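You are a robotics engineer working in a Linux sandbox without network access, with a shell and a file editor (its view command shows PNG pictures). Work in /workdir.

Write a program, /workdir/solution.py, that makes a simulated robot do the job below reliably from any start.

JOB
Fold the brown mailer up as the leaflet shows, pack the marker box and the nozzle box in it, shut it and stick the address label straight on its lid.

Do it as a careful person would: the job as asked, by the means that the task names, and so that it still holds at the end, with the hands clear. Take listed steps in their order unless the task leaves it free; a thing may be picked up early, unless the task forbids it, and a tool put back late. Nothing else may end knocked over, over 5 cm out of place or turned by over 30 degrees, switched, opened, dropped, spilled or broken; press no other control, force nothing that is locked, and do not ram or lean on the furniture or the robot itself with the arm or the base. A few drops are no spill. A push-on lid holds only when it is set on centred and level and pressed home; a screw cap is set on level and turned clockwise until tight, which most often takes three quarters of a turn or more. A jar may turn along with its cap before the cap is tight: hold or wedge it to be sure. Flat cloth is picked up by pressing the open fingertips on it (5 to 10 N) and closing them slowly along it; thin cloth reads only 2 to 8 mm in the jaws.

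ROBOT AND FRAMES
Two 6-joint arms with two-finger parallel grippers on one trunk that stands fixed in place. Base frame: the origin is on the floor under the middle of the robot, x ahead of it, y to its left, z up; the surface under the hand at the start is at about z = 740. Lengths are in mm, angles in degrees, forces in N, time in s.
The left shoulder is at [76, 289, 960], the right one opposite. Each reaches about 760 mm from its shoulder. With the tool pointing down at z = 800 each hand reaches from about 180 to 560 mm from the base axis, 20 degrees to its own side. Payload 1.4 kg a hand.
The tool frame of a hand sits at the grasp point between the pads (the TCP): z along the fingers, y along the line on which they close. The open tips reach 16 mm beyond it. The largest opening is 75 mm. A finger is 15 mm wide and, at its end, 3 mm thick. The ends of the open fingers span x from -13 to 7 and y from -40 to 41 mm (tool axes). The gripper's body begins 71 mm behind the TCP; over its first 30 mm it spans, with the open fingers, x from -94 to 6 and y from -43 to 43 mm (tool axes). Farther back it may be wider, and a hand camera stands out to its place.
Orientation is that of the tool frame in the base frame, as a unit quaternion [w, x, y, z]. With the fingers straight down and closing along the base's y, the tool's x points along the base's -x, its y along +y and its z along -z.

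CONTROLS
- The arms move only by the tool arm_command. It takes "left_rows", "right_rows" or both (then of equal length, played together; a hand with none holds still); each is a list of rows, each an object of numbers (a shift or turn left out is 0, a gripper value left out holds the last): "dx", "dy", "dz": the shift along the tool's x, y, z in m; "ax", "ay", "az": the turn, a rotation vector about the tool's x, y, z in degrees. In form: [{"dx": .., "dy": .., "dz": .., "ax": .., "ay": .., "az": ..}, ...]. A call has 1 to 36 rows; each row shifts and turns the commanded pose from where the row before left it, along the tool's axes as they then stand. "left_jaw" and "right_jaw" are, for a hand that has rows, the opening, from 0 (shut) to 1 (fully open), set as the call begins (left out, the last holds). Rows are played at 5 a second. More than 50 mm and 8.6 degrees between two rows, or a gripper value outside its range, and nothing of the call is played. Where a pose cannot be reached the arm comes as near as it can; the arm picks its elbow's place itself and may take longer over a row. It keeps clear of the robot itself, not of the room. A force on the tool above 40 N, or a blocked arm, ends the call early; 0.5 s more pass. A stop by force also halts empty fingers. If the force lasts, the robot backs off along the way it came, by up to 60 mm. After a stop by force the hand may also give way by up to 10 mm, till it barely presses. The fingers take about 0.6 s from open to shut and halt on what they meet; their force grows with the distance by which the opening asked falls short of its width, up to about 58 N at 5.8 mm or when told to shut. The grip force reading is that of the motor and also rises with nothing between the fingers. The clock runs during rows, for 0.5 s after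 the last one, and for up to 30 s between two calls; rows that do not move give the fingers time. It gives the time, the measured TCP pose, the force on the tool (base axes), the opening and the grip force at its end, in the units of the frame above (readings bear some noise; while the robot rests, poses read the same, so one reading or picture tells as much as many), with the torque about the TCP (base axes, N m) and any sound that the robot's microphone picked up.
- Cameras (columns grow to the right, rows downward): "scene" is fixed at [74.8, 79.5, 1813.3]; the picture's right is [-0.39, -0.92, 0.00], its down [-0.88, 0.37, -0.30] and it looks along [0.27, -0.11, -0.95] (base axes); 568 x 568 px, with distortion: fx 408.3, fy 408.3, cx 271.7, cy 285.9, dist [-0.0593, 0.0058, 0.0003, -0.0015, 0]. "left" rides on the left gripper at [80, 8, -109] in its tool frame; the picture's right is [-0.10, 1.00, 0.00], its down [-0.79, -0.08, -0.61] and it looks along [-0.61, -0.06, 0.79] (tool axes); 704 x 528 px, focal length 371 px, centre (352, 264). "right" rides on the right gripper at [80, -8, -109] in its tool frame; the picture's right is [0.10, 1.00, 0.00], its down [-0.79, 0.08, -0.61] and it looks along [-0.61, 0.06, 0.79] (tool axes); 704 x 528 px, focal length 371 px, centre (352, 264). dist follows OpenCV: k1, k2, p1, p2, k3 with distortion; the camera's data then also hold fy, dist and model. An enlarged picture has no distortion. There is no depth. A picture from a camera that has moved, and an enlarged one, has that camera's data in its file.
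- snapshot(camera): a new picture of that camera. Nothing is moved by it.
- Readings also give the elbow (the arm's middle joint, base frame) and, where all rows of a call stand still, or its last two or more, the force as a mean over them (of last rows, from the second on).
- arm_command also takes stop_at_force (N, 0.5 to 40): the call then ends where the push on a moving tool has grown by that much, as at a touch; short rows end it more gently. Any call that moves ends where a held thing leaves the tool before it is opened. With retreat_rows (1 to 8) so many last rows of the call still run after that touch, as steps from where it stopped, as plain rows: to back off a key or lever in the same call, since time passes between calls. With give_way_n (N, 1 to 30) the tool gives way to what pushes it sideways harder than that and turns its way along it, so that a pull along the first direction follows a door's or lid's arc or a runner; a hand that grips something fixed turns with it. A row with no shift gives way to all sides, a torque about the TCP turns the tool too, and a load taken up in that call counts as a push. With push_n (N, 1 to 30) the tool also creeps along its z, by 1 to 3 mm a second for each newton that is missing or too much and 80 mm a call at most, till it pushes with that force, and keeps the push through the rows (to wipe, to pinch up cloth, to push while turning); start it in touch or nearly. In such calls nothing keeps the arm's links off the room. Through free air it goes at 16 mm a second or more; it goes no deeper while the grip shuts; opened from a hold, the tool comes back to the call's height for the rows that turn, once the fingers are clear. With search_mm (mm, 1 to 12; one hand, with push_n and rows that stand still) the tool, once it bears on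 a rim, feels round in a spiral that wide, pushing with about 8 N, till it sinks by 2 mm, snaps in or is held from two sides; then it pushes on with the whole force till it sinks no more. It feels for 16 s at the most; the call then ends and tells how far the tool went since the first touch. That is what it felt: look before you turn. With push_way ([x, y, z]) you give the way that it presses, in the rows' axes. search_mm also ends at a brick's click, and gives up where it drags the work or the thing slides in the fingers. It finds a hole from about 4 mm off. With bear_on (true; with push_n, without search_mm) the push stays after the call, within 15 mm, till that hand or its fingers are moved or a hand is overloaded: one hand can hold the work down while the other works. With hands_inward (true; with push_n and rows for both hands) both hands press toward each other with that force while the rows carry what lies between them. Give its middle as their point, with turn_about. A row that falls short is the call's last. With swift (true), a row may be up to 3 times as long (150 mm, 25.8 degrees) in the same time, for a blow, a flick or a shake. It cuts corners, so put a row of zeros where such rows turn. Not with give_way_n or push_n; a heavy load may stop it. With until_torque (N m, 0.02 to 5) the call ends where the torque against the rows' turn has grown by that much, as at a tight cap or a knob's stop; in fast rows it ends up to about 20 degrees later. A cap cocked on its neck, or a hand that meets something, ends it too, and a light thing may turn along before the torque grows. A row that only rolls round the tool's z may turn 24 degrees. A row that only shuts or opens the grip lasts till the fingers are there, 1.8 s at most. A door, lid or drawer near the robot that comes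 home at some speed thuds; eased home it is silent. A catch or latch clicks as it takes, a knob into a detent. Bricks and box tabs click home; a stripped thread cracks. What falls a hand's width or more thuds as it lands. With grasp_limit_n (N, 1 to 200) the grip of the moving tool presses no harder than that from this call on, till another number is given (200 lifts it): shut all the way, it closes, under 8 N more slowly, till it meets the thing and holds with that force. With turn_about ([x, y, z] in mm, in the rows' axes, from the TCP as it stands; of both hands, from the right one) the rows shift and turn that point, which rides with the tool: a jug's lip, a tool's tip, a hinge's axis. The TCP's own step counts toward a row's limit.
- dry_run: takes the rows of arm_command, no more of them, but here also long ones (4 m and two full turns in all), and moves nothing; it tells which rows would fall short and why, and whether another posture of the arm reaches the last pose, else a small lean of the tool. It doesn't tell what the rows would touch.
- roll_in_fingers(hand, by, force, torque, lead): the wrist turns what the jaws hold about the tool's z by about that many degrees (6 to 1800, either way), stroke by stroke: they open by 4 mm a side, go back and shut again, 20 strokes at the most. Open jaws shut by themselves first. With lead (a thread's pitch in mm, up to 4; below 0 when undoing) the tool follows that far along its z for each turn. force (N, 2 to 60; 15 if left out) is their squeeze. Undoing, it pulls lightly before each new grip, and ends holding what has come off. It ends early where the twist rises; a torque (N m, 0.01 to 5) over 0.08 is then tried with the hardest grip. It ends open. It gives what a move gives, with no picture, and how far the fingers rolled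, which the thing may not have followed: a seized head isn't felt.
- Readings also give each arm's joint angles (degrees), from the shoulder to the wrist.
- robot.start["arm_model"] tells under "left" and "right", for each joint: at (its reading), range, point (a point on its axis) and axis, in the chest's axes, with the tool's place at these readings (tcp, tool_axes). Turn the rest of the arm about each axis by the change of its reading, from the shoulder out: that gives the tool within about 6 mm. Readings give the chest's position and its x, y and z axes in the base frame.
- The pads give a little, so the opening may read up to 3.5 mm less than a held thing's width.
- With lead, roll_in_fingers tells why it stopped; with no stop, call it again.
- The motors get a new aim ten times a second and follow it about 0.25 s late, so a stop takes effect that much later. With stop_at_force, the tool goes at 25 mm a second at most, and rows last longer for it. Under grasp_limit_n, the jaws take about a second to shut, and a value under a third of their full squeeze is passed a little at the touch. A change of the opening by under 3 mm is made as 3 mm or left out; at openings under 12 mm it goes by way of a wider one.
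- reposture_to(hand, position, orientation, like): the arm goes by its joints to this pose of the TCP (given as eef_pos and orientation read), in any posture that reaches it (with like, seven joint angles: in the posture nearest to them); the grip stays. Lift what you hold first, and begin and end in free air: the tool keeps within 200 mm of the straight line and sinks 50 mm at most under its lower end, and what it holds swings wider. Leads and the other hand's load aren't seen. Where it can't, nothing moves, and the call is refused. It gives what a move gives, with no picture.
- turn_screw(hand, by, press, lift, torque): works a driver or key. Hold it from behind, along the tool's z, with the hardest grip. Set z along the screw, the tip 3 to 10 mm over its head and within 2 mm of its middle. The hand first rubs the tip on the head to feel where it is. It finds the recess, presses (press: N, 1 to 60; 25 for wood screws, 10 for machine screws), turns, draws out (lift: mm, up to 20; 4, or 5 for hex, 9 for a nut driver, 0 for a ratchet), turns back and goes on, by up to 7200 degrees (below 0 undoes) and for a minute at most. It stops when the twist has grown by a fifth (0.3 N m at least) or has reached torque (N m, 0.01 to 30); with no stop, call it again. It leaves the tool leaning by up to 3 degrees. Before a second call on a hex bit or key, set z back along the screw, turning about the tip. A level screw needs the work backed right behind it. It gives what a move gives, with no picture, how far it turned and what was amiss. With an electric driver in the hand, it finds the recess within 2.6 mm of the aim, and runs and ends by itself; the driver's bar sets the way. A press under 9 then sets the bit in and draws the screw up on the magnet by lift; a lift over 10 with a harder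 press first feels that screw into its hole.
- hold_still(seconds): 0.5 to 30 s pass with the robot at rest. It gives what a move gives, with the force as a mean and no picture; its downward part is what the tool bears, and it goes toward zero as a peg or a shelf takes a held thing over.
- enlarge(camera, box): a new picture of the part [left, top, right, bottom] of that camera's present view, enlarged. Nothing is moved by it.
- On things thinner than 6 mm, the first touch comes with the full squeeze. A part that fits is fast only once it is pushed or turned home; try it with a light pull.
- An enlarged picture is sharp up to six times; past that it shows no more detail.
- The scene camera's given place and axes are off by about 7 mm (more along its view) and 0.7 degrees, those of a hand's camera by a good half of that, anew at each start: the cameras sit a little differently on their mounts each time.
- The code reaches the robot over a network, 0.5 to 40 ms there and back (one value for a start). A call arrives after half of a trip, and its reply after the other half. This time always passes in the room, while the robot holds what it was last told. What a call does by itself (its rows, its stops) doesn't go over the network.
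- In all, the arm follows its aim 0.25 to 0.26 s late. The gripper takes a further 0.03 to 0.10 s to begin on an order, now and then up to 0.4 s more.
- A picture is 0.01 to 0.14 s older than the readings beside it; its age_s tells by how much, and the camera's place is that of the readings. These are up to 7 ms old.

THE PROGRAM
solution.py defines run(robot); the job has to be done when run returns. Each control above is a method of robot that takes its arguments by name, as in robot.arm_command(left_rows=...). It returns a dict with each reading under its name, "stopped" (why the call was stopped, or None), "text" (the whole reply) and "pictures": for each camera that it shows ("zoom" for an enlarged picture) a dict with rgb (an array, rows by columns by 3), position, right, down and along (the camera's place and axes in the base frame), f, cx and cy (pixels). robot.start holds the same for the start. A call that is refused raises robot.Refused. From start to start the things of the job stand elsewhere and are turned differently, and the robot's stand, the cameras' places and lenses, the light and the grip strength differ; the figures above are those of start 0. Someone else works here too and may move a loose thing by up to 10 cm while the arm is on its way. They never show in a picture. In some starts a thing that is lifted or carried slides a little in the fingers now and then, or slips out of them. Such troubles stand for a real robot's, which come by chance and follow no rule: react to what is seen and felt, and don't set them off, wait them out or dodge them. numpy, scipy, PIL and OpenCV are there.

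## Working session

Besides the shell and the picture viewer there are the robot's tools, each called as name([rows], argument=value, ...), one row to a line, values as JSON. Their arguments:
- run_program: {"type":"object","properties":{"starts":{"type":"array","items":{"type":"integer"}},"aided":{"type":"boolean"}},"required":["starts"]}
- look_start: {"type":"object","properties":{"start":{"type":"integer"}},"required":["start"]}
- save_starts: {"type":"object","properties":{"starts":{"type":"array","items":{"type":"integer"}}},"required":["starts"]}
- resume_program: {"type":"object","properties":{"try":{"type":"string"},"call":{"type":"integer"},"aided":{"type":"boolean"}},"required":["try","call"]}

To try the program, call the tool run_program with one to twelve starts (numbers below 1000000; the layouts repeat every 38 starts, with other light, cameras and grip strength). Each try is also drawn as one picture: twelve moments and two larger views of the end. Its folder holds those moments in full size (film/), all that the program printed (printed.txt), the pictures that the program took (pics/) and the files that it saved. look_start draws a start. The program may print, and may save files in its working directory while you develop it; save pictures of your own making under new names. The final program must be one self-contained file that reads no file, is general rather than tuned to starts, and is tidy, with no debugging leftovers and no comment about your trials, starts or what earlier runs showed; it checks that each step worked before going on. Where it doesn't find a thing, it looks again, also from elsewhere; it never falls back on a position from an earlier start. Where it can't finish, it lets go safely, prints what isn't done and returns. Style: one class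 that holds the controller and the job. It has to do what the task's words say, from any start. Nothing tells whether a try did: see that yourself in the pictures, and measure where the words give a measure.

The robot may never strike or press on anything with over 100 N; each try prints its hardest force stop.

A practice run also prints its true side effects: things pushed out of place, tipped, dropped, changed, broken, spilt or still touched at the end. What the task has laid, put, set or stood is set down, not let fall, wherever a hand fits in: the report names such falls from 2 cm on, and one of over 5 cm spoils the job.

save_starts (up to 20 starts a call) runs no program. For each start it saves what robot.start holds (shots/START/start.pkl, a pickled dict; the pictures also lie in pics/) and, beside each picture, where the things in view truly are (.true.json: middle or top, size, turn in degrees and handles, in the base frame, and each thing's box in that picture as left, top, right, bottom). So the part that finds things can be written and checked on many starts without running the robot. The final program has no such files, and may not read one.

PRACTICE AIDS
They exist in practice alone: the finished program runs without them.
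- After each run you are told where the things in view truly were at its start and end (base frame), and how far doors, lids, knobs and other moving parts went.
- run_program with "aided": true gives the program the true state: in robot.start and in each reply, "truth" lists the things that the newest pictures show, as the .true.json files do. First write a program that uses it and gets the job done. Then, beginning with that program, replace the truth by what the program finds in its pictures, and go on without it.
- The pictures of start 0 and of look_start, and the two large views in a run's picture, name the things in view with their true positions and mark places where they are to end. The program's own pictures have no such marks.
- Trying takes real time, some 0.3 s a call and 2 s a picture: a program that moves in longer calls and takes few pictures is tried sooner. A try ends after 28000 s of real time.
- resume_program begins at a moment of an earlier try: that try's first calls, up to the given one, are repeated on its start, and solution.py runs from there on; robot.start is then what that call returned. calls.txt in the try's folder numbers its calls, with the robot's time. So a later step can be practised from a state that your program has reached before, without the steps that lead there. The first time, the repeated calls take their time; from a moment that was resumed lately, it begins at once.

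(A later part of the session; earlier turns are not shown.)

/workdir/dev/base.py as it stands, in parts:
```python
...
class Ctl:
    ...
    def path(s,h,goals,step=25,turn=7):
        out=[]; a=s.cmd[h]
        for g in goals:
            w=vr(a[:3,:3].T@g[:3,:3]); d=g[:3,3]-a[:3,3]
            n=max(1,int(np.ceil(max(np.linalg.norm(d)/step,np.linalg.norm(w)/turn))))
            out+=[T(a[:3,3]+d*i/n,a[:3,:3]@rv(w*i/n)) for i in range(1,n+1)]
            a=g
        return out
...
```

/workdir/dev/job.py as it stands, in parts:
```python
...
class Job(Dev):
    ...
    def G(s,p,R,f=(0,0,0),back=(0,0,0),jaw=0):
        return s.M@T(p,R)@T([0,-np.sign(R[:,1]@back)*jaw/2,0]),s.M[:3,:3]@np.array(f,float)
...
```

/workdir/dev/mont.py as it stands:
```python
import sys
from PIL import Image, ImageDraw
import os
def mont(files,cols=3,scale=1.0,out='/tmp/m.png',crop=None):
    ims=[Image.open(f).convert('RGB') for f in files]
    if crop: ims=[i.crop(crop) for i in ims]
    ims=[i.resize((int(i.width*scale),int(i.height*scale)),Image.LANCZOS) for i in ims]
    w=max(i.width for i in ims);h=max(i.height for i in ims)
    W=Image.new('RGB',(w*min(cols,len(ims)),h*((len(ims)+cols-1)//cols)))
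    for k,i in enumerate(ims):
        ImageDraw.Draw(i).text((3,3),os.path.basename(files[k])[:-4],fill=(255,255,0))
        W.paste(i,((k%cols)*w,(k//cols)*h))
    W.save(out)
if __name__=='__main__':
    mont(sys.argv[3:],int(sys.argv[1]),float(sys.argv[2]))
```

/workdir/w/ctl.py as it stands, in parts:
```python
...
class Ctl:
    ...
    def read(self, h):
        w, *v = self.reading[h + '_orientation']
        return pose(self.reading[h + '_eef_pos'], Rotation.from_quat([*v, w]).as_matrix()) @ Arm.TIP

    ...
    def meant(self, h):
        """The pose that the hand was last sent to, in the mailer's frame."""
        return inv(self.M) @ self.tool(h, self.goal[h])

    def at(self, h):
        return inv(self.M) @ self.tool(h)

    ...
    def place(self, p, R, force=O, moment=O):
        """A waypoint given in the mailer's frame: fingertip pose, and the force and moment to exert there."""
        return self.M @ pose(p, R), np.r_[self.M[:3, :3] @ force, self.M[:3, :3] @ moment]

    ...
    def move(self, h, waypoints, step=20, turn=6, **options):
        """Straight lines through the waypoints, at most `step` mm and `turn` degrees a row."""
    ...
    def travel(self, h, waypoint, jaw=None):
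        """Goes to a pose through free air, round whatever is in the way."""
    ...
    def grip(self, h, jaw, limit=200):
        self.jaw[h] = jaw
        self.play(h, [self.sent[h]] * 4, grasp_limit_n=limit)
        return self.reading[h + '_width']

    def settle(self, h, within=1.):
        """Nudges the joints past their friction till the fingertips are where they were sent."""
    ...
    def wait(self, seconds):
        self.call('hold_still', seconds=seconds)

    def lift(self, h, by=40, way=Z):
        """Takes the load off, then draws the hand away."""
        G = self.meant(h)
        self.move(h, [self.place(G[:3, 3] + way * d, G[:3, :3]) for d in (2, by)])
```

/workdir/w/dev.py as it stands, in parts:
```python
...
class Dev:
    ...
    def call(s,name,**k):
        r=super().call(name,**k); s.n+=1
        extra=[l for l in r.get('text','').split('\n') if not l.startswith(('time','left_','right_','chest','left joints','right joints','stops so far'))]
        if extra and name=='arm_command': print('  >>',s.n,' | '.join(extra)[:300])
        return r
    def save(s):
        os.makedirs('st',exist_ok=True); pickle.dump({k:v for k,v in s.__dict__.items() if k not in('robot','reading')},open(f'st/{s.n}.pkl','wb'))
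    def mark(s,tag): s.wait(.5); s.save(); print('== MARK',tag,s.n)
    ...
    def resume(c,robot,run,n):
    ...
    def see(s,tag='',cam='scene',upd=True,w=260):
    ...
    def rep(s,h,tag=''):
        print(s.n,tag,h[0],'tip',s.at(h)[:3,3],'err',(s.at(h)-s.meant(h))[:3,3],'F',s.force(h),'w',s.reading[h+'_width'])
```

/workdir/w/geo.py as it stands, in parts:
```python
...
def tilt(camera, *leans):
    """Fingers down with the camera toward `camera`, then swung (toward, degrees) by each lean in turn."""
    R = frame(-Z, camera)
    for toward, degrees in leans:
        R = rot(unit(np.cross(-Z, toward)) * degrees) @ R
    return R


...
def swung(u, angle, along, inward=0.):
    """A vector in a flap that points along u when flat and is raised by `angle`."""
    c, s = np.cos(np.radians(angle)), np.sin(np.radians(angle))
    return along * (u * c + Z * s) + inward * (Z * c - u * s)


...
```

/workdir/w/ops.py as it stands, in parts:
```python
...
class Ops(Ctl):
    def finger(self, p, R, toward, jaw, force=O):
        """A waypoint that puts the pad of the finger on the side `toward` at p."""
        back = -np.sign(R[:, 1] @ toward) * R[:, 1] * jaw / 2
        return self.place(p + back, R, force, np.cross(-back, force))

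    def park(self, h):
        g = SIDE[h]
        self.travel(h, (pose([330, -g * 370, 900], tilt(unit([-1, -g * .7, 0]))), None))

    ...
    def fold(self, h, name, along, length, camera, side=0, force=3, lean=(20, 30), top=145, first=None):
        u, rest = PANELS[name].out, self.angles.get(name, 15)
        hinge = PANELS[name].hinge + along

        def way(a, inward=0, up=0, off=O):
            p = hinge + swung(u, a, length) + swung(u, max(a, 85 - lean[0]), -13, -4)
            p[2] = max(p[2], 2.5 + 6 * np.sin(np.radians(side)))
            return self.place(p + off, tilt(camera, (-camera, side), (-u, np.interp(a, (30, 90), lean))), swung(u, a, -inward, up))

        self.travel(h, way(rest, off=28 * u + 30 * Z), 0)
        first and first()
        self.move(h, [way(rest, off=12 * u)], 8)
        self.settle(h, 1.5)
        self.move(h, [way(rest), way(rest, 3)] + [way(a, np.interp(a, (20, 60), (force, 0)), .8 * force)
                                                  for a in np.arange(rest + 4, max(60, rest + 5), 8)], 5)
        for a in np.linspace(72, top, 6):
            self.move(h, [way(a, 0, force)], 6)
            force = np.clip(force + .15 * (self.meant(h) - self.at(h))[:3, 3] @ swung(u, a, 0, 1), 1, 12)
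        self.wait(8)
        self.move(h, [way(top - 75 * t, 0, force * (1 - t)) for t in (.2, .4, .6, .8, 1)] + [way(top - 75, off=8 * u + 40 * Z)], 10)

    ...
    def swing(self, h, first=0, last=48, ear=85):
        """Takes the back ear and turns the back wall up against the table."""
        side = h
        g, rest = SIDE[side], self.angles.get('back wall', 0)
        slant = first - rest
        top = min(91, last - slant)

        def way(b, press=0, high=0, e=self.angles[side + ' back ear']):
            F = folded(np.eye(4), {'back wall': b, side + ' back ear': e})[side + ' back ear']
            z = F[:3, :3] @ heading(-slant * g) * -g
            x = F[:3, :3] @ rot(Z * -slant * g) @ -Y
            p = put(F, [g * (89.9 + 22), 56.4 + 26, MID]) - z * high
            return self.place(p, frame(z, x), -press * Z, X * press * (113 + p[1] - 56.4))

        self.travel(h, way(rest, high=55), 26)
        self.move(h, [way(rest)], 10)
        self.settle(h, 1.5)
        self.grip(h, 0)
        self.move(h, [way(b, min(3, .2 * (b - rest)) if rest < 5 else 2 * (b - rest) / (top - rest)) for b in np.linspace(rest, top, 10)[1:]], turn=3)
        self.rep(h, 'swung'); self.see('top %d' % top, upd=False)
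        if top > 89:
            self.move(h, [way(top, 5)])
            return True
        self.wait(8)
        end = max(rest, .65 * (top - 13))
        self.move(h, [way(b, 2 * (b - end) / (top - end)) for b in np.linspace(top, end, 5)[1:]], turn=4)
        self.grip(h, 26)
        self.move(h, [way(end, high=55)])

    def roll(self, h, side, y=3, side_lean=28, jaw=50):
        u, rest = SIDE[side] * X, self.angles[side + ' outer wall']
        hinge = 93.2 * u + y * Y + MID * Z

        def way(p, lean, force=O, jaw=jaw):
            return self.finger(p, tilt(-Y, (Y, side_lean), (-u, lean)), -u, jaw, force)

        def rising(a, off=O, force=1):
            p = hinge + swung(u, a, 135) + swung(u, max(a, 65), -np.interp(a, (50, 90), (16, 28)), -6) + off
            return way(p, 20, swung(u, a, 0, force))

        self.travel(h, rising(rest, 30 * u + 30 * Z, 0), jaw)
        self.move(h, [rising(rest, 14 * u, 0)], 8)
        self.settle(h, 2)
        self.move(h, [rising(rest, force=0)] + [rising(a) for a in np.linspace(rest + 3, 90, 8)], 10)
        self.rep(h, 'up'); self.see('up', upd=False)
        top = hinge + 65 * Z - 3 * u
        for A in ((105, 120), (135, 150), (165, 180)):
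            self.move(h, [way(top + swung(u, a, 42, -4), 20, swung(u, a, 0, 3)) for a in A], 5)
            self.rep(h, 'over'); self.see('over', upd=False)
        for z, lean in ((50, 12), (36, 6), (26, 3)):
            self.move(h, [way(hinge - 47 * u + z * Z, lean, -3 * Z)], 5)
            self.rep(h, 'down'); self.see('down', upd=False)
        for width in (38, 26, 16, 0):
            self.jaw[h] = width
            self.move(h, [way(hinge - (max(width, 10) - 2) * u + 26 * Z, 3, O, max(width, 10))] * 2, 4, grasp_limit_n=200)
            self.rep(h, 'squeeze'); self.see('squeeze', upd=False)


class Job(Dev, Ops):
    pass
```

resume_program(try="038_start35", call=244, aided=true)

```text
start 35: the program ran to its end; ended at 554 s after 75 calls; force stops 0; side effects: none; picture: runs/039_start35/film.png
truly, at the start (base frame, mm): brown mailer middle [408.0, -31.0, 741.0], turned -90.0 degrees; marker box middle [412.0, 330.0, 758.0], turned 32.0 degrees; brown mailer inside top [412.0, -31.0, 743.0], turned -90.0 degrees; nozzle box middle [483.0, 375.0, 758.0], turned 32.0 degrees; address label middle [463.0, -379.0, 815.0], turned -95.0 degrees; brown mailer right front ear middle [321.0, -147.0, 741.0], turned to -0.0 degrees (shut 90.0, open 0.0); brown mailer front wall middle [319.0, -32.0, 741.0], turned to 0.0 degrees (shut 90.0, open 0.0); brown mailer right outer wall middle [408.0, -157.0, 741.0], turned to -0.0 degrees (shut 90.0, open 0.0); brown mailer right wall top middle [409.0, -193.0, 741.0], turned to 0.0 degrees (shut 90.0, open 0.0); brown mailer right inner wall middle [409.0, -228.0, 741.0], turned to 0.0 degrees (shut 90.0, open 0.0); brown mailer left front ear middle [320.0, 83.0, 741.0], turned to -0.0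 degrees (shut 90.0, open 0.0); brown mailer left wall top middle [407.0, 131.0, 741.0], turned to 0.0 degrees (shut 90.0, open 0.0); brown mailer left inner wall middle [407.0, 166.0, 741.0], turned to 0.0 degrees (shut 90.0, open 0.0); brown mailer left outer wall middle [407.0, 95.0, 741.0], turned to -0.0 degrees (shut 90.0, open 0.0); brown mailer right back ear middle [496.0, -146.0, 741.0], turned to 0.0 degrees (shut 90.0, open 0.0); brown mailer back wall middle [497.0, -31.0, 741.0], turned to -0.0 degrees (shut 90.0, open 0.0)
truly, at the end (base frame, mm): brown mailer middle [386.0, -28.0, 741.0], turned -90.0 degrees; marker box middle [412.0, 330.0, 758.0], turned 32.0 degrees; brown mailer inside top [390.0, -28.0, 743.0], turned -90.0 degrees; nozzle box middle [483.0, 375.0, 758.0], turned 32.0 degrees; address label middle [463.0, -379.0, 815.0], turned -95.0 degrees; brown mailer left front ear middle [349.0, 64.0, 776.0], turned to 86.0 degrees (shut 90.0, open 0.0); brown mailer right back ear middle [449.0, -119.0, 781.0], turned to 85.8 degrees (shut 90.0, open 0.0); brown mailer front wall middle [325.0, -28.0, 773.0], turned to 82.6 degrees (shut 90.0, open 0.0); brown mailer left back ear middle [449.0, 65.0, 781.0], turned to 84.0 degrees (shut 90.0, open 0.0); brown mailer back wall middle [467.0, -27.0, 763.0], turned to 41.1 degrees (shut 90.0, open 0.0); brown mailer right lid wing middle [533.0, -133.0, 821.0], turned to 0.3 degrees (shut 90.0, open 0.0); brown mailer left outer wall middle [385.0, 98.0, 742.0], turned to 0.0 degrees (shut 90.0, open 0.0); brown mailer right front ear middle [350.0, -120.0, 776.0], turned to 85.7 degrees (shut 90.0, open 0.0); brown mailer right outer wall middle [386.0, -154.0, 742.0], turned to 0.2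 degrees (shut 90.0, open 0.0); brown mailer right wall top middle [386.0, -190.0, 742.0], turned to -0.6 degrees (shut 90.0, open 0.0); brown mailer left wall top middle [385.0, 134.0, 742.0], turned to 5.9 degrees (shut 90.0, open 0.0)
truly, parts that move: brown mailer right front ear turns from 90 (shut) to 0 (open) degrees: -0 at the start, -0 to 85.8 on the way, 85.7 at the end; brown mailer front wall turns from 90 (shut) to 0 (open) degrees: 0 at the start, 0 to 86.4 on the way, 82.6 at the end; brown mailer right outer wall turns from 90 (shut) to 0 (open) degrees: -0 at the start, -0.4 to 0.3 on the way, 0.2 at the end; brown mailer right wall top turns from 90 (shut) to 0 (open) degrees: 0 at the start, -0.7 to 0 on the way, -0.6 at the end; brown mailer right inner wall turns from 90 (shut) to 0 (open) degrees: 0 at the start, 0 to 0.9 on the way, 0.6 at the end; brown mailer left front ear turns from 90 (shut) to 0 (open) degrees: -0 at the start, -0.8 to 149.5 on the way, 86 at the end; brown mailer left wall top turns from 90 (shut) to 0 (open) degrees: 0 at the start, -0.1 to 5.9 on the way, 5.9 at the end; brown mailer left inner wall turns from 90 (shut) to 0 (open) degrees: 0 at the start, -1.6 to 0 on the way, -1.6 at the end
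253   | M (array([0., 0., 1.]), -89.0, 0)
260 landed l tip [-214.2   -2.3    1.2] err [-2.9 -2.3 -1.5] F [-0.2 -1.8  6. ] w 42.3
261   | M (array([0., 0., 1.]), -89.0, 0)
262 pushed l tip [-205.2   -1.4    2.4] err [ 2.1 -1.4 -0.2] F [-5.5 -2.5  2.6] w 42.9
263   | M (array([0., 0., 1.]), -89.0, 0)
265 peeled l tip [-155.4   -0.9  110. ] err [ 9.8 -0.9  0.4] F [ 0.7 -0.3 -2.3] w 42.4
268  liw=-1 lwt=5 | M (array([0., 0., 1.]), -89.0, 0)
== MARK left wall 269
276   | M (array([0., 0., 1.]), -89.0, 0)
282 swung r tip [91.3 56.3 37.7] err [-0.2 -1.2  2.3] F [-0.4  3.3  1.2] w 2.1
283 top 48 bw=47 | M (array([0., 0., 1.]), -89.0, 0)
288 swung  | M (array([0., 0., 1.]), -89.0, 0)
296 swung r tip [91.8 38.4 33.4] err [ 0.3 -6.2  0.1] F [-0.1 -2.7  5.5] w 2.1
297 top 70 bw=69 | M (array([0., 0., 1.]), -89.0, 0)
302 swung bw=34 | M (array([0., 0., 1.]), -89.0, 0)
310 swung r tip [92.1 32.6 25.7] err [ 0.6 -5.7 -4.5] F [-0.1  3.2  0.4] w 2.1
311 top 82 bw=81 | M (array([ 1., -1.,  1.]), -90.0, 0)
316 swung  | M (array([ 1., -2.,  1.]), -90.0, 0)
318   | M (array([0., 1., 1.]), -90.0, 0)
== MARK back wall 319
```

```bash
ls /workdir/runs/039*/pics
```

```text
303_zoom.json
303_zoom.png
312_left.json
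312_left.png
314_left.json
314_left.png
319_zoom.json
319_zoom.png
328_zoom.json
328_zoom.png
335_zoom.json
335_zoom.png
341_zoom.json
341_zoom.png
350_zoom.json
350_zoom.png
356_zoom.json
356_zoom.png
365_zoom.json
365_zoom.png
371_zoom.json
371_zoom.png
373_zoom.json
373_zoom.png
```

```bash
cd /workdir
python - <<'E'
s=open('/workdir/w/ops.py').read()
a=s.index("        self.rep(h, 'swung')"); b=s.index("        self.wait(8)\n        end =")
s=s[:a]+"""        self.rep(h, 'swung'); self.see('top %d' % top, upd=False)
        if top > 86:
            return True
"""+s[b:]
a=s.index("    def roll("); b=s.index("class Job")
s=s[:a]+'''    def bear(self, h, G, press=0, high=0, middle=O):
        """Sends a hand that holds the mailer to G, pressing the mailer down round the point `middle`."""
        self.move(h, [self.place(G[:3, 3] + high * Z, G[:3, :3], -press * Z, np.cross(middle - G[:3, 3], -press * Z))], 8)

    def roll(self, h, y=3, side_lean=28, jaw=50):
        g = OTHER[h]
        u, held = SIDE[h] * X, self.meant(g)
        hinge = 93.2 * u + y * Y + MID * Z

        def way(p, lean, force=O, jaw=jaw, side=side_lean):
            return self.finger(p, tilt(-Y, (Y, side), (-u, lean)), -u, jaw, force)

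        def rising(a, force=1.5, **how):
            p = hinge + swung(u, a, 135) + swung(u, max(a, 50), -np.interp(a, (50, 90), (22, 28)), -6)
            return way(p, np.interp(a, (10, 60), (42, 20)), swung(u, a, 0, force), side=np.interp(a, (10, 70), (8, side_lean)), **how)

        def under(out, high):
            return way(out * u + 22 * Y + high * Z, 42, jaw=0, side=8)

        self.travel(h, under(262, 45), 0)
        self.bear(g, held, high=32)
        self.move(h, [under(250, 8)], 8)
        self.settle(h, 1.5)
        self.move(h, [under(212, 7)], 8)
        self.rep(h, 'under'); self.see('under', upd=False)
        self.bear(g, held, 10, middle=-25 * u + 10 * Y)
        self.rep(g, 'bear'); self.see('bear', upd=False)
        self.move(h, [rising(a, jaw=0) for a in np.linspace(14, 60, 7)], 8)
        self.rep(h, 'half'); self.see('half', upd=False)
        for width in np.linspace(14, jaw, 3):
            self.jaw[h] = width
            self.move(h, [rising(60, jaw=width)] * 2, 8)
        self.move(h, [rising(a) for a in (70, 80, 90)], 8)
        self.rep(h, 'up'); self.see('up', upd=False); self.mark('up')
        self.comb(h)

    def comb(self, h, y=3, side_lean=28, jaw=50):
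        u = SIDE[h] * X
        hinge = 93.2 * u + y * Y + MID * Z

        def way(p, lean, force=O, jaw=jaw, side=side_lean):
            return self.finger(p, tilt(-Y, (Y, side), (-u, lean)), -u, jaw, force)

'''+s[s.index("        top = hinge + 65 * Z - 3 * u"):]
open('/workdir/w/ops.py','w').write(s)
E
cat > solution.py <<'E'
import sys; sys.path.insert(0,'/workdir/w')
from ops import *
def run(robot):
    s=Job.resume(robot,'039_start35',319)
    s.park('left'); s.angles['back wall']=41
    s.swing('right',first=-1); s.angles['back wall']=90; s.mark('held')
    s.roll('left'); s.mark('rolled')
E
python w/stub.py 35
```

```text
   324 right swing 104 {'front wall': 12}
== MARK held 326
   329 left roll 135 {'board': -10}
   330 left roll 137 {'board': -6}
   332 right bear 116 {'front wall': 12}
   334 left roll 141 {'board': 3}
== MARK up 341
== MARK rolled 362
end 0.9s
```

```bash
cd /workdir; python - <<'E'
s=open('/workdir/w/ops.py').read()
a=s.index("        def rising(a, force=1.5"); b=s.index("        self.rep(h, 'half')")
s=s[:a]+'''        def rising(a, force=1.5, off=O, **how):
            lean = np.interp(a, (10, 60), (30, 20))
            p = hinge + swung(u, a, 135) + swung(u, max(a, 85 - lean), -np.interp(a, (20, 90), (17, 28)), -4) + np.interp(a, (15, 60), (20, 0)) * Y
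            return way(p + off, lean, swung(u, a, 0, force), side=np.interp(a, (10, 70), (8, side_lean)), **how)

        self.travel(h, rising(9, 0, 20 * u + 35 * Z, jaw=0), 0)
        self.bear(g, held, high=36)
        self.move(h, [rising(9, 0, 15 * u, jaw=0)], 8)
        self.settle(h, 1.5)
        self.move(h, [rising(9, 0, jaw=0), rising(18, 1, jaw=0)], 6)
        self.rep(h, 'under'); self.see('under', upd=False)
        self.bear(g, held, 10, middle=-25 * u + 10 * Y)
        self.rep(g, 'bear'); self.see('bear', upd=False)
        self.move(h, [rising(a, jaw=0) for a in np.linspace(24, 60, 6)], 8)
'''+s[b:]
open('/workdir/w/ops.py','w').write(s)
E
python w/stub.py 35
```

```text
   324 right swing 104 {'front wall': 12}
== MARK held 326
   329 left roll 133 {'board': -1}
   330 left roll 135 {'board': 2}
   332 right bear 116 {'front wall': 12}
== MARK up 341
== MARK rolled 362
end 0.8s
```

resume_program(try="039_start35", call=319, aided=true)

```text
start 35: the program crashed; ended at 604 s after 33 calls; force stops 0; side effects: parcel right back ear is still touched; parcel left inner is still touched; parcel lid is still touched; picture: runs/040_start35/film.png
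truly, at the start (base frame, mm): brown mailer middle [408.0, -31.0, 741.0], turned -90.0 degrees; marker box middle [412.0, 330.0, 758.0], turned 32.0 degrees; brown mailer inside top [412.0, -31.0, 743.0], turned -90.0 degrees; nozzle box middle [483.0, 375.0, 758.0], turned 32.0 degrees; address label middle [463.0, -379.0, 815.0], turned -95.0 degrees; brown mailer right front ear middle [321.0, -147.0, 741.0], turned to -0.0 degrees (shut 90.0, open 0.0); brown mailer front wall middle [319.0, -32.0, 741.0], turned to 0.0 degrees (shut 90.0, open 0.0); brown mailer right outer wall middle [408.0, -157.0, 741.0], turned to -0.0 degrees (shut 90.0, open 0.0); brown mailer right wall top middle [409.0, -193.0, 741.0], turned to 0.0 degrees (shut 90.0, open 0.0); brown mailer right inner wall middle [409.0, -228.0, 741.0], turned to 0.0 degrees (shut 90.0, open 0.0); brown mailer left front ear middle [320.0, 83.0, 741.0], turned to -0.0 degrees (shut 90.0, open 0.0); brown mailer left wall top middle [407.0, 131.0, 741.0], turned to 0.0 degrees (shut 90.0, open 0.0); brown mailer left inner wall middle [407.0, 166.0, 741.0], turned to 0.0 degrees (shut 90.0, open 0.0); brown mailer left outer wall middle [407.0, 95.0, 741.0], turned to -0.0 degrees (shut 90.0, open 0.0); brown mailer right back ear middle [496.0, -146.0, 741.0], turned to 0.0 degrees (shut 90.0, open 0.0); brown mailer back wall middle [497.0, -31.0, 741.0], turned to -0.0 degrees (shut 90.0, open 0.0)
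truly, at the end (base frame, mm): brown mailer middle [386.0, -38.0, 743.0], turned -90.0 degrees; marker box middle [412.0, 330.0, 758.0], turned 32.0 degrees; brown mailer inside top [390.0, -38.0, 744.0], turned -90.0 degrees; nozzle box middle [483.0, 375.0, 758.0], turned 32.0 degrees; address label middle [463.0, -379.0, 815.0], turned -95.0 degrees; brown mailer right back ear middle [417.0, -128.0, 774.0], turned to 87.8 degrees (shut 90.0, open 0.0); brown mailer left inner wall middle [384.0, 28.0, 784.0], turned to 51.9 degrees (shut 90.0, open 0.0); brown mailer left outer wall middle [384.0, 56.0, 775.0], turned to 89.6 degrees (shut 90.0, open 0.0); brown mailer left wall top middle [384.0, 52.0, 808.0], turned to 86.3 degrees (shut 90.0, open 0.0); brown mailer left back ear middle [416.0, 53.0, 774.0], turned to 89.5 degrees (shut 90.0, open 0.0); brown mailer left front ear middle [349.0, 52.0, 776.0], turned to 89.5 degrees (shut 90.0, open 0.0); brown mailer right outer wall middle [387.0, -164.0, 743.0], turned to 0.1 degrees (shut 90.0, open 0.0); brown mailer right front ear middle [351.0, -130.0, 776.0], turned to 85.7 degrees (shut 90.0, open 0.0); brown mailer right wall top middle [387.0, -200.0, 743.0], turned to -0.6 degrees (shut 90.0, open 0.0); brown mailer right lid wing middle [444.0, -143.0, 864.0], turned to 0.3 degrees (shut 90.0, open 0.0); brown mailer back wall middle [442.0, -37.0, 776.0], turned to 89.5 degrees (shut 90.0, open 0.0)
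truly, parts that move: brown mailer right front ear turns from 90 (shut) to 0 (open) degrees: -0 at the start, -0 to 85.8 on the way, 85.7 at the end; brown mailer front wall turns from 90 (shut) to 0 (open) degrees: 0 at the start, 0 to 82.8 on the way, 82.2 at the end; brown mailer right outer wall turns from 90 (shut) to 0 (open) degrees: -0 at the start, -0 to 0.3 on the way, 0.1 at the end; brown mailer right wall top turns from 90 (shut) to 0 (open) degrees: 0 at the start, -0.7 to 0 on the way, -0.6 at the end; brown mailer right inner wall turns from 90 (shut) to 0 (open) degrees: 0 at the start, 0 to 0.6 on the way, 0.6 at the end; brown mailer left front ear turns from 90 (shut) to 0 (open) degrees: -0 at the start, -0 to 90 on the way, 89.5 at the end; brown mailer left wall top turns from 90 (shut) to 0 (open) degrees: 0 at the start, -0.1 to 86.3 on the way, 86.3 at the end; brown mailer left inner wall turns from 90 (shut) to 0 (open) degrees: 0 at the start, -1.6 to 51.9 on the way, 51.9 at the end
6 top 90 bw=89 | M (array([ 0., -2.,  1.]), -91.0, 0)
== MARK held 327
332 under l tip [-218.3   21.6   25.6] err [-2.8 -0.1 -1.1] F [-2.3  1.7 -1.7] w 0.0
333 under bw=71 liw=3 low=4 lwt=12 | M (array([ 4.,  2., 20.]), -90.0, 18)
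334 bear r tip [101.7  26.4  24.5] err [10.2 -8.1 -2.9] F [ 2.4 -2.8 14.4] w 2.4
335 bear bw=89 | M (array([11., -3.,  1.]), -90.0, 0)
336 half l tip [-152.5   10.4  100.4] err [2.  7.4 4.9] F [-0.8  3.8 -0.7] w 0.0
337 half liw=12 low=32 lwt=33 | M (array([11., -3.,  1.]), -90.0, 0)
341 up l tip [-116.5    5.9  103.1] err [4.2 2.9 3.3] F [-2.6 -2.3  1.1] w 49.8
342 up lbe=88 liw=9 low=69 lwt=31 | M (array([11., -3.,  1.]), -90.0, 0)
== MARK up 343
344 over l tip [-89.4   0.1  94.9] err [ 6.7 -2.9 -1.4] F [-1.8 -0.9  1.9] w 49.8
345 over lfe=89 liw=6 low=89 lwt=25 | M (array([11., -3.,  1.]), -90.0, 0)
346 over l tip [-76.2   0.2  81.8] err [ 3.2 -2.7 -0.5] F [-3.  -0.7  2.7] w 49.8
347 over liw=11 lwt=45 | M (array([11., -3.,  1.]), -90.0, 0)
348 over l tip [-71.2   0.2  59.9] err [ 0.5 -2.8 -1.9] F [-0.7 -1.4  4. ] w 49.9
349 over liw=19 lwt=75 | M (array([11., -3.,  1.]), -90.0, 0)
350 down l tip [-75.3   2.7  45.6] err [-4.7 -0.3 -0.6] F [-3.4 -3.   5.2] w 50.4
351 down liw=46 lwt=82 | M (array([11., -3.,  1.]), -90.0, 0)
  >> 352 stopped in row 3 (left hand): the held thing left the tool; the commanded pose is now the measured one
Traceback (most recent call last):
  File "solution.py", line 7, in run
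    s.roll('left'); s.mark('rolled')
    ~~~~~~^^^^^^^^
  File "/workdir/w/ops.py", line 146, in roll
    self.comb(h)
    ~~~~~~~~~^^^
  File "/workdir/w/ops.py", line 160, in comb
    self.move(h, [way(hinge - 47 * u + z * Z, lean, -3 * Z)], 5)
    ~~~~~~~~~^^^^^^^^^^^^^^^^^^^^^^^^^^^^^^^^^^^^^^^^^^^^^^^^^^^
  File "/workdir/w/ctl.py", line 154, in move
    self.follow(h, path, **options)
    ~~~~~~~~~~~^^^^^^^^^^^^^^^^^^^^
  File "/workdir/w/ctl.py", line 138, in follow
    self.play(h, postures, **options)
    ~~~~~~~~~^^^^^^^^^^^^^^^^^^^^^^^^
  File "/workdir/w/ctl.py", line 127, in play
    raise Trouble(f"the {h} arm was stopped: {reply['stopped'] or 'out of reach'}")
ctl.Trouble: the left arm was stopped: stopped in row 3 (left hand): the held thing left the tool; the commanded pose is now the measured one
```

```bash
cd /workdir; ls runs/040*/pics/*.png runs/040*/film; python dev/mont.py 3 0.75 $(ls runs/040*/pics/*.png | sed -n '2p;4p;5p;7p;8p;9p')
```

```text
runs/040_start35/pics/383_zoom.png
runs/040_start35/pics/391_zoom.png
runs/040_start35/pics/393_zoom.png
runs/040_start35/pics/395_zoom.png
runs/040_start35/pics/400_zoom.png
runs/040_start35/pics/403_zoom.png
runs/040_start35/pics/405_zoom.png
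runs/040_start35/pics/407_zoom.png
runs/040_start35/pics/409_zoom.png

runs/040_start35/film:
00_414s.png
01_443s.png
02_443s.png
03_466s.png
04_491s.png
05_491s.png
06_519s.png
07_519s.png
08_548s.png
09_578s.png
10_578s.png
11_604s.png
```

View /tmp/m.png

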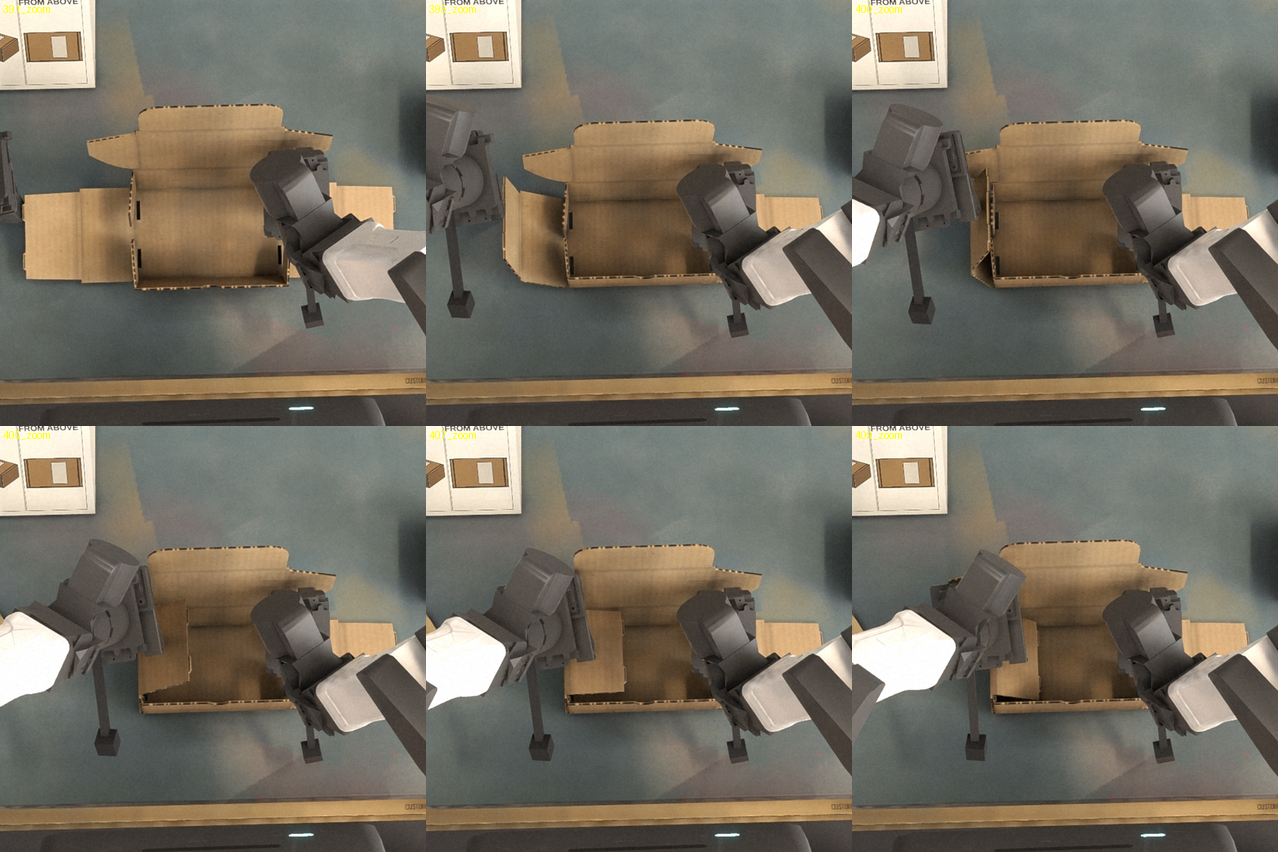

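```bash
cd /workdir
python - <<'E'
s=open('/workdir/w/ops.py').read()
s=s.replace("side_lean=28","side_lean=36").replace("self.bear(g, held, 10, middle=-25 * u + 10 * Y)","self.bear(g, held, 8, middle=held[:3, 3] + 5 * u - 15 * Y)")
s=s.replace("self.rep(g, 'bear'); self.see('bear', upd=False)","self.rep(g, 'bear'); self.see('bear')")
a=s.index("        top = hinge + 65 * Z - 3 * u"); b=s.index("class Job")
s=s[:a]+'''        top = hinge + 65 * Z - 3 * u
        self.move(h, [way(top + swung(u, a, 42, -4), 20, swung(u, a, 0, 3)) for a in (105, 130, 155, 180)] +
                  [way(hinge - 45 * u + z * Z, lean, -3 * Z) for z, lean in ((50, 12), (36, 6), (24, 3))], 8)
        self.rep(h, 'down'); self.see('down', upd=False)
        self.jaw[h] = 0
        self.move(h, [way(hinge - 8 * u + 24 * Z, 0, O, 10)] * 4, 5, grasp_limit_n=30)
        self.rep(h, 'squeeze'); self.see('squeeze', upd=False)
        self.grip(h, 0)
        self.rep(h, 'squeeze'); self.see('squeeze', upd=False)


'''+s[b:]
open('/workdir/w/ops.py','w').write(s)
E
cat > solution.py <<'E'
import sys; sys.path.insert(0,'/workdir/w')
from ops import *
def run(robot):
    s=Job.resume(robot,'040_start35',327); s.see()
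    s.roll('left'); s.mark('rolled')
    s.grip('left',35); s.lift('left',60,-s.meant('left')[:3,2]); s.see(); s.grip('right',25); s.lift('right',60,-s.meant('right')[:3,2]); s.see(); s.see('','left'); s.mark('free')
E
python w/stub.py 35
```

```text
   331 left roll 133 {'board': -1}
   332 left roll 135 {'board': 2}
   334 right bear 116 {'front wall': 12}
== MARK up 343
== MARK rolled 350
== MARK free 358
end 0.4s
```

resume_program(try="040_start35", call=327, aided=true)

```text
start 35: the program ran to its end; ended at 613 s after 35 calls; force stops 0; side effects: parcel left inner is still touched; picture: runs/041_start35/film.png
truly, at the start (base frame, mm): brown mailer middle [408.0, -31.0, 741.0], turned -90.0 degrees; marker box middle [412.0, 330.0, 758.0], turned 32.0 degrees; brown mailer inside top [412.0, -31.0, 743.0], turned -90.0 degrees; nozzle box middle [483.0, 375.0, 758.0], turned 32.0 degrees; address label middle [463.0, -379.0, 815.0], turned -95.0 degrees; brown mailer right front ear middle [321.0, -147.0, 741.0], turned to -0.0 degrees (shut 90.0, open 0.0); brown mailer front wall middle [319.0, -32.0, 741.0], turned to 0.0 degrees (shut 90.0, open 0.0); brown mailer right outer wall middle [408.0, -157.0, 741.0], turned to -0.0 degrees (shut 90.0, open 0.0); brown mailer right wall top middle [409.0, -193.0, 741.0], turned to 0.0 degrees (shut 90.0, open 0.0); brown mailer right inner wall middle [409.0, -228.0, 741.0], turned to 0.0 degrees (shut 90.0, open 0.0); brown mailer left front ear middle [320.0, 83.0, 741.0], turned to -0.0 degrees (shut 90.0, open 0.0); brown mailer left wall top middle [407.0, 131.0, 741.0], turned to 0.0 degrees (shut 90.0, open 0.0); brown mailer left inner wall middle [407.0, 166.0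, 741.0], turned to 0.0 degrees (shut 90.0, open 0.0); brown mailer left outer wall middle [407.0, 95.0, 741.0], turned to -0.0 degrees (shut 90.0, open 0.0); brown mailer right back ear middle [496.0, -146.0, 741.0], turned to 0.0 degrees (shut 90.0, open 0.0); brown mailer back wall middle [497.0, -31.0, 741.0], turned to -0.0 degrees (shut 90.0, open 0.0)
truly, at the end (base frame, mm): brown mailer middle [376.0, -36.0, 741.0], turned -85.0 degrees; marker box middle [412.0, 330.0, 758.0], turned 32.0 degrees; brown mailer inside top [380.0, -36.0, 743.0], turned -85.0 degrees; nozzle box middle [483.0, 375.0, 758.0], turned 32.0 degrees; address label middle [463.0, -379.0, 815.0], turned -95.0 degrees; brown mailer left inner wall middle [370.0, 45.0, 808.0], turned to 66.6 degrees (shut 90.0, open 0.0); brown mailer left wall top middle [367.0, 79.0, 805.0], turned to 46.0 degrees (shut 90.0, open 0.0); brown mailer right front ear middle [348.0, -131.0, 776.0], turned to 85.6 degrees (shut 90.0, open 0.0); brown mailer left front ear middle [334.0, 51.0, 776.0], turned to 87.6 degrees (shut 90.0, open 0.0); brown mailer left outer wall middle [368.0, 68.0, 772.0], turned to 68.6 degrees (shut 90.0, open 0.0); brown mailer right back ear middle [420.0, -125.0, 776.0], turned to 86.0 degrees (shut 90.0, open 0.0); brown mailer left back ear middle [406.0, 57.0, 776.0], turned to 87.2 degrees (shut 90.0, open 0.0); brown mailer right outer wall middle [386.0, -162.0, 742.0], turned to 0.1 degrees (shut 90.0, open 0.0); brown mailer front wall middle [316.0, -41.0, 773.0], turned to 82.8 degrees (shut 90.0, open 0.0); brown mailer right lid wing middle [462.0, -136.0, 860.0], turned to 0.3 degrees (shut 90.0, open 0.0); brown mailer right wall top middle [389.0,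 -198.0, 742.0], turned to -0.6 degrees (shut 90.0, open 0.0)
truly, parts that move: brown mailer right front ear turns from 90 (shut) to 0 (open) degrees: -0 at the start, -0 to 85.7 on the way, 85.6 at the end; brown mailer front wall turns from 90 (shut) to 0 (open) degrees: 0 at the start, 0 to 82.8 on the way, 82.8 at the end; brown mailer right outer wall turns from 90 (shut) to 0 (open) degrees: -0 at the start, -0 to 0.2 on the way, 0.1 at the end; brown mailer right wall top turns from 90 (shut) to 0 (open) degrees: 0 at the start, -0.6 to 0 on the way, -0.6 at the end; brown mailer right inner wall turns from 90 (shut) to 0 (open) degrees: 0 at the start, 0 to 0.6 on the way, 0.5 at the end; brown mailer left front ear turns from 90 (shut) to 0 (open) degrees: -0 at the start, -0 to 89.7 on the way, 87.6 at the end; brown mailer left wall top turns from 90 (shut) to 0 (open) degrees: 0 at the start, 0 to 77.3 on the way, 46 at the end; brown mailer left inner wall turns from 90 (shut) to 0 (open) degrees: 0 at the start, -1.4 to 110.7 on the way, 66.6 at the end
328   | M (array([ 0., -2.,  1.]), -91.0, 0)
336 under l tip [-218.3   18.9   25.6] err [-2.7 -2.8 -1.2] F [-2.3  0.6 -0.6] w 0.0
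337 under bw=71 liw=3 low=3 lwt=12 rbe=86 | M (array([ 5.,  3., 21.]), -89.0, 19)
338 bear r tip [93.7 30.4 25.7] err [ 2.9 -7.7 -1.7] F [ 2.3 -3.8 12.9] w 2.1
339 bear bw=89 liw=5 low=6 lwt=15 | M (array([ 5., -4.,  1.]), -89.0, 0)
340 half l tip [-151.3   10.9  103. ] err [3.2 7.9 7.5] F [-0.7  2.4 -0.1] w 0.0
341 half lbe=85 liw=9 low=44 lwt=24 rbe=90 | M (array([ 4., -5.,  1.]), -85.0, 0)
345 up l tip [-115.6    7.4  103.6] err [5.1 4.4 3.7] F [-3.2 -1.4  1.8] w 49.8
346 up lbe=88 liw=6 low=80 lwt=19 | M (array([ 5., -5.,  1.]), -85.0, 0)
== MARK up 347
348 down l tip [-74.1  -0.5  18.4] err [-0.9 -3.5 -5.7] F [-1.4 -1.2  1.7] w 49.9
349 down lfe=89 liw=70 low=90 lwt=77 | M (array([ 5., -5.,  1.]), -85.0, 0)
350 squeeze l tip [-87.2   3.2  24.6] err [ 2.9  0.2 -0.8] F [ 0.6  0.5 -0.2] w 10.3
351 squeeze liw=110 lwt=69 | M (array([ 4., -4.,  2.]), -85.0, 0)
352 squeeze l tip [-87.6   4.9  25.1] err [ 2.5  2.  -0.3] F [ 3.8  3.5 -0.1] w 8.9
353 squeeze  | M (array([ 3., -3.,  2.]), -86.0, 0)
== MARK rolled 354
357  lfe=87 liw=67 low=69 lwt=46 | M (array([ 3., -4.,  1.]), -85.0, 0)
360  rbe=86 | M (array([0., 0., 1.]), -85.0, 0)
361   | M (array([0., 0., 1.]), -85.0, 0)
== MARK free 362
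```

```bash
cd /workdir
cat > solution.py <<'E'
import sys; sys.path.insert(0,'/workdir/w')
from ops import *
def run(robot):
    s=Job.resume(robot,'041_start35',354); s.see(upd=False)
    G=s.meant('left'); h='left'
    s.grip(h,0,9); s.rep(h,'light'); s.see(upd=False); print(s.reading['left_grip_force'])
    for f in (8,16,24):
        s.move(h,[s.place(G[:3,3],G[:3,:3],-f*Z)]); s.rep(h,'press %d'%f); s.see(upd=False)
    s.move(h,[s.place(G[:3,3]-8*Z,G[:3,:3],-20*Z)]); s.rep(h,'deeper'); s.see(upd=False)
    s.grip(h,0,20); s.move(h,[s.place(G[:3,3]-10*Z,G[:3,:3],-30*Z)]); s.rep(h,'deeper'); s.see(upd=False)
    s.move(h,[s.place(s.at(h)[:3,3],G[:3,:3])]); s.grip(h,30); s.see(upd=False); s.see('','right',False); s.see('','left',False)
E
python - <<'E'
s=open('/workdir/w/dev.py').read()
s=s.replace("if extra and name=='arm_command'","if extra and name in('arm_command','hold_still','reposture_to')")
open('/workdir/w/dev.py','w').write(s)
E
```

```text
(no output)
```

resume_program(try="041_start35", call=354, aided=true)

```text
start 35: the program crashed; ended at 610 s after 8 calls; force stops 0; side effects: parcel right back ear is still touched; parcel left side is still touched; parcel left inner is still touched; picture: runs/042_start35/film.png
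truly, at the start (base frame, mm): brown mailer middle [408.0, -31.0, 741.0], turned -90.0 degrees; marker box middle [412.0, 330.0, 758.0], turned 32.0 degrees; brown mailer inside top [412.0, -31.0, 743.0], turned -90.0 degrees; nozzle box middle [483.0, 375.0, 758.0], turned 32.0 degrees; address label middle [463.0, -379.0, 815.0], turned -95.0 degrees; brown mailer right front ear middle [321.0, -147.0, 741.0], turned to -0.0 degrees (shut 90.0, open 0.0); brown mailer front wall middle [319.0, -32.0, 741.0], turned to 0.0 degrees (shut 90.0, open 0.0); brown mailer right outer wall middle [408.0, -157.0, 741.0], turned to -0.0 degrees (shut 90.0, open 0.0); brown mailer right wall top middle [409.0, -193.0, 741.0], turned to 0.0 degrees (shut 90.0, open 0.0); brown mailer right inner wall middle [409.0, -228.0, 741.0], turned to 0.0 degrees (shut 90.0, open 0.0); brown mailer left front ear middle [320.0, 83.0, 741.0], turned to -0.0 degrees (shut 90.0, open 0.0); brown mailer left wall top middle [407.0, 131.0, 741.0], turned to 0.0 degrees (shut 90.0, open 0.0); brown mailer left inner wall middle [407.0, 166.0, 741.0], turned to 0.0 degrees (shut 90.0, open 0.0); brown mailer left outer wall middle [407.0, 95.0, 741.0], turned to -0.0 degrees (shut 90.0, open 0.0); brown mailer right back ear middle [496.0, -146.0, 741.0], turned to 0.0 degrees (shut 90.0, open 0.0); brown mailer back wall middle [497.0, -31.0, 741.0], turned to -0.0 degrees (shut 90.0, open 0.0)
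truly, at the end (base frame, mm): brown mailer middle [377.0, -36.0, 741.0], turned -86.0 degrees; marker box middle [412.0, 330.0, 758.0], turned 32.0 degrees; brown mailer inside top [381.0, -35.0, 743.0], turned -86.0 degrees; nozzle box middle [483.0, 375.0, 758.0], turned 32.0 degrees; address label middle [463.0, -379.0, 815.0], turned -95.0 degrees; brown mailer left inner wall middle [370.0, 51.0, 777.0], turned to 110.5 degrees (shut 90.0, open 0.0); brown mailer left outer wall middle [370.0, 57.0, 774.0], turned to 90.0 degrees (shut 90.0, open 0.0); brown mailer right back ear middle [415.0, -123.0, 773.0], turned to 89.8 degrees (shut 90.0, open 0.0); brown mailer left wall top middle [370.0, 54.0, 808.0], turned to 69.5 degrees (shut 90.0, open 0.0); brown mailer left front ear middle [335.0, 51.0, 775.0], turned to 89.6 degrees (shut 90.0, open 0.0); brown mailer right outer wall middle [386.0, -161.0, 742.0], turned to 0.2 degrees (shut 90.0, open 0.0); brown mailer right front ear middle [348.0, -130.0, 775.0], turned to 85.7 degrees (shut 90.0, open 0.0); brown mailer right wall top middle [389.0, -197.0, 742.0], turned to -0.6 degrees (shut 90.0, open 0.0); brown mailer right lid wing middle [441.0, -137.0, 862.0], turned to 0.3 degrees (shut 90.0, open 0.0); brown mailer back wall middle [433.0, -31.0, 774.0], turned to 90.1 degrees (shut 90.0, open 0.0); brown mailer left lid wing middle [425.0, 74.0, 862.0], turned to -1.0 degrees (shut 90.0, open 0.0)
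truly, parts that move: brown mailer right front ear turns from 90 (shut) to 0 (open) degrees: -0 at the start, -0 to 85.7 on the way, 85.7 at the end; brown mailer front wall turns from 90 (shut) to 0 (open) degrees: 0 at the start, 0 to 82.6 on the way, 82.2 at the end; brown mailer right outer wall turns from 90 (shut) to 0 (open) degrees: -0 at the start, -0 to 0.2 on the way, 0.2 at the end; brown mailer right wall top turns from 90 (shut) to 0 (open) degrees: 0 at the start, -0.6 to 0 on the way, -0.6 at the end; brown mailer right inner wall turns from 90 (shut) to 0 (open) degrees: 0 at the start, 0 to 0.6 on the way, 0.6 at the end; brown mailer left front ear turns from 90 (shut) to 0 (open) degrees: -0 at the start, -0 to 89.7 on the way, 89.6 at the end; brown mailer left wall top turns from 90 (shut) to 0 (open) degrees: 0 at the start, 0 to 77.3 on the way, 69.5 at the end; brown mailer left inner wall turns from 90 (shut) to 0 (open) degrees: 0 at the start, -1.4 to 110.8 on the way, 110.5 at the end
355   | M (array([ 3., -3.,  2.]), -86.0, 0)
356 light l tip [-87.9   5.1  24.8] err [ 2.3  2.1 -0.6] F [ 0.8  0.6 -0.1] w 9.3
357   | M (array([ 3., -3.,  2.]), -86.0, 0)
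12.7
358 press 8 l tip [-87.3   2.2  21.7] err [ 2.9 -0.8 -3.7] F [1.4 2.  6.5] w 9.3
359   | M (array([ 3., -3.,  1.]), -86.0, 0)
360 press 16 l tip [-89.5   0.8  19.5] err [ 0.7 -2.2 -5.9] F [ 2.4  2.7 12.7] w 9.3
361   | M (array([ 3., -3.,  1.]), -86.0, 0)
  >> 362 left hand out of reach, approached as far as the arm can: row 1 (row 1: the arm would meet the robot's body; short by 22.0 mm and 4.0 degrees)
Traceback (most recent call last):
  File "solution.py", line 8, in run
    s.move(h,[s.place(G[:3,3],G[:3,:3],-f*Z)]); s.rep(h,'press %d'%f); s.see(upd=False)
    ~~~~~~^^^^^^^^^^^^^^^^^^^^^^^^^^^^^^^^^^^^
  File "/workdir/w/ctl.py", line 154, in move
    self.follow(h, path, **options)
    ~~~~~~~~~~~^^^^^^^^^^^^^^^^^^^^
  File "/workdir/w/ctl.py", line 138, in follow
    self.play(h, postures, **options)
    ~~~~~~~~~^^^^^^^^^^^^^^^^^^^^^^^^
  File "/workdir/w/ctl.py", line 127, in play
    raise Trouble(f"the {h} arm was stopped: {reply['stopped'] or 'out of reach'}")
ctl.Trouble: the left arm was stopped: out of reach
```

```bash
cd /workdir; ls runs/041*/pics/*left* runs/042*/pics; python -c "
from PIL import Image
a=Image.open('runs/042_start35/film.png').crop((0,600,1280,1000)); import glob
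b=Image.open(sorted(glob.glob('runs/041*/pics/*left.png'))[-1])
W=Image.new('RGB',(1280,928)); W.paste(a,(0,0)); W.paste(b,(0,400)); W.paste(Image.open(sorted(glob.glob('runs/042*/pics/*zoom.png'))[-1]).resize((528,528)),(720,400)); W.save('/tmp/m.png')"
```

```text
runs/041_start35/pics/421_left.json
runs/041_start35/pics/421_left.png

runs/042_start35/pics:
417_zoom.json
417_zoom.png
419_zoom.json
419_zoom.png
421_zoom.json
421_zoom.png
423_zoom.json
423_zoom.png
```

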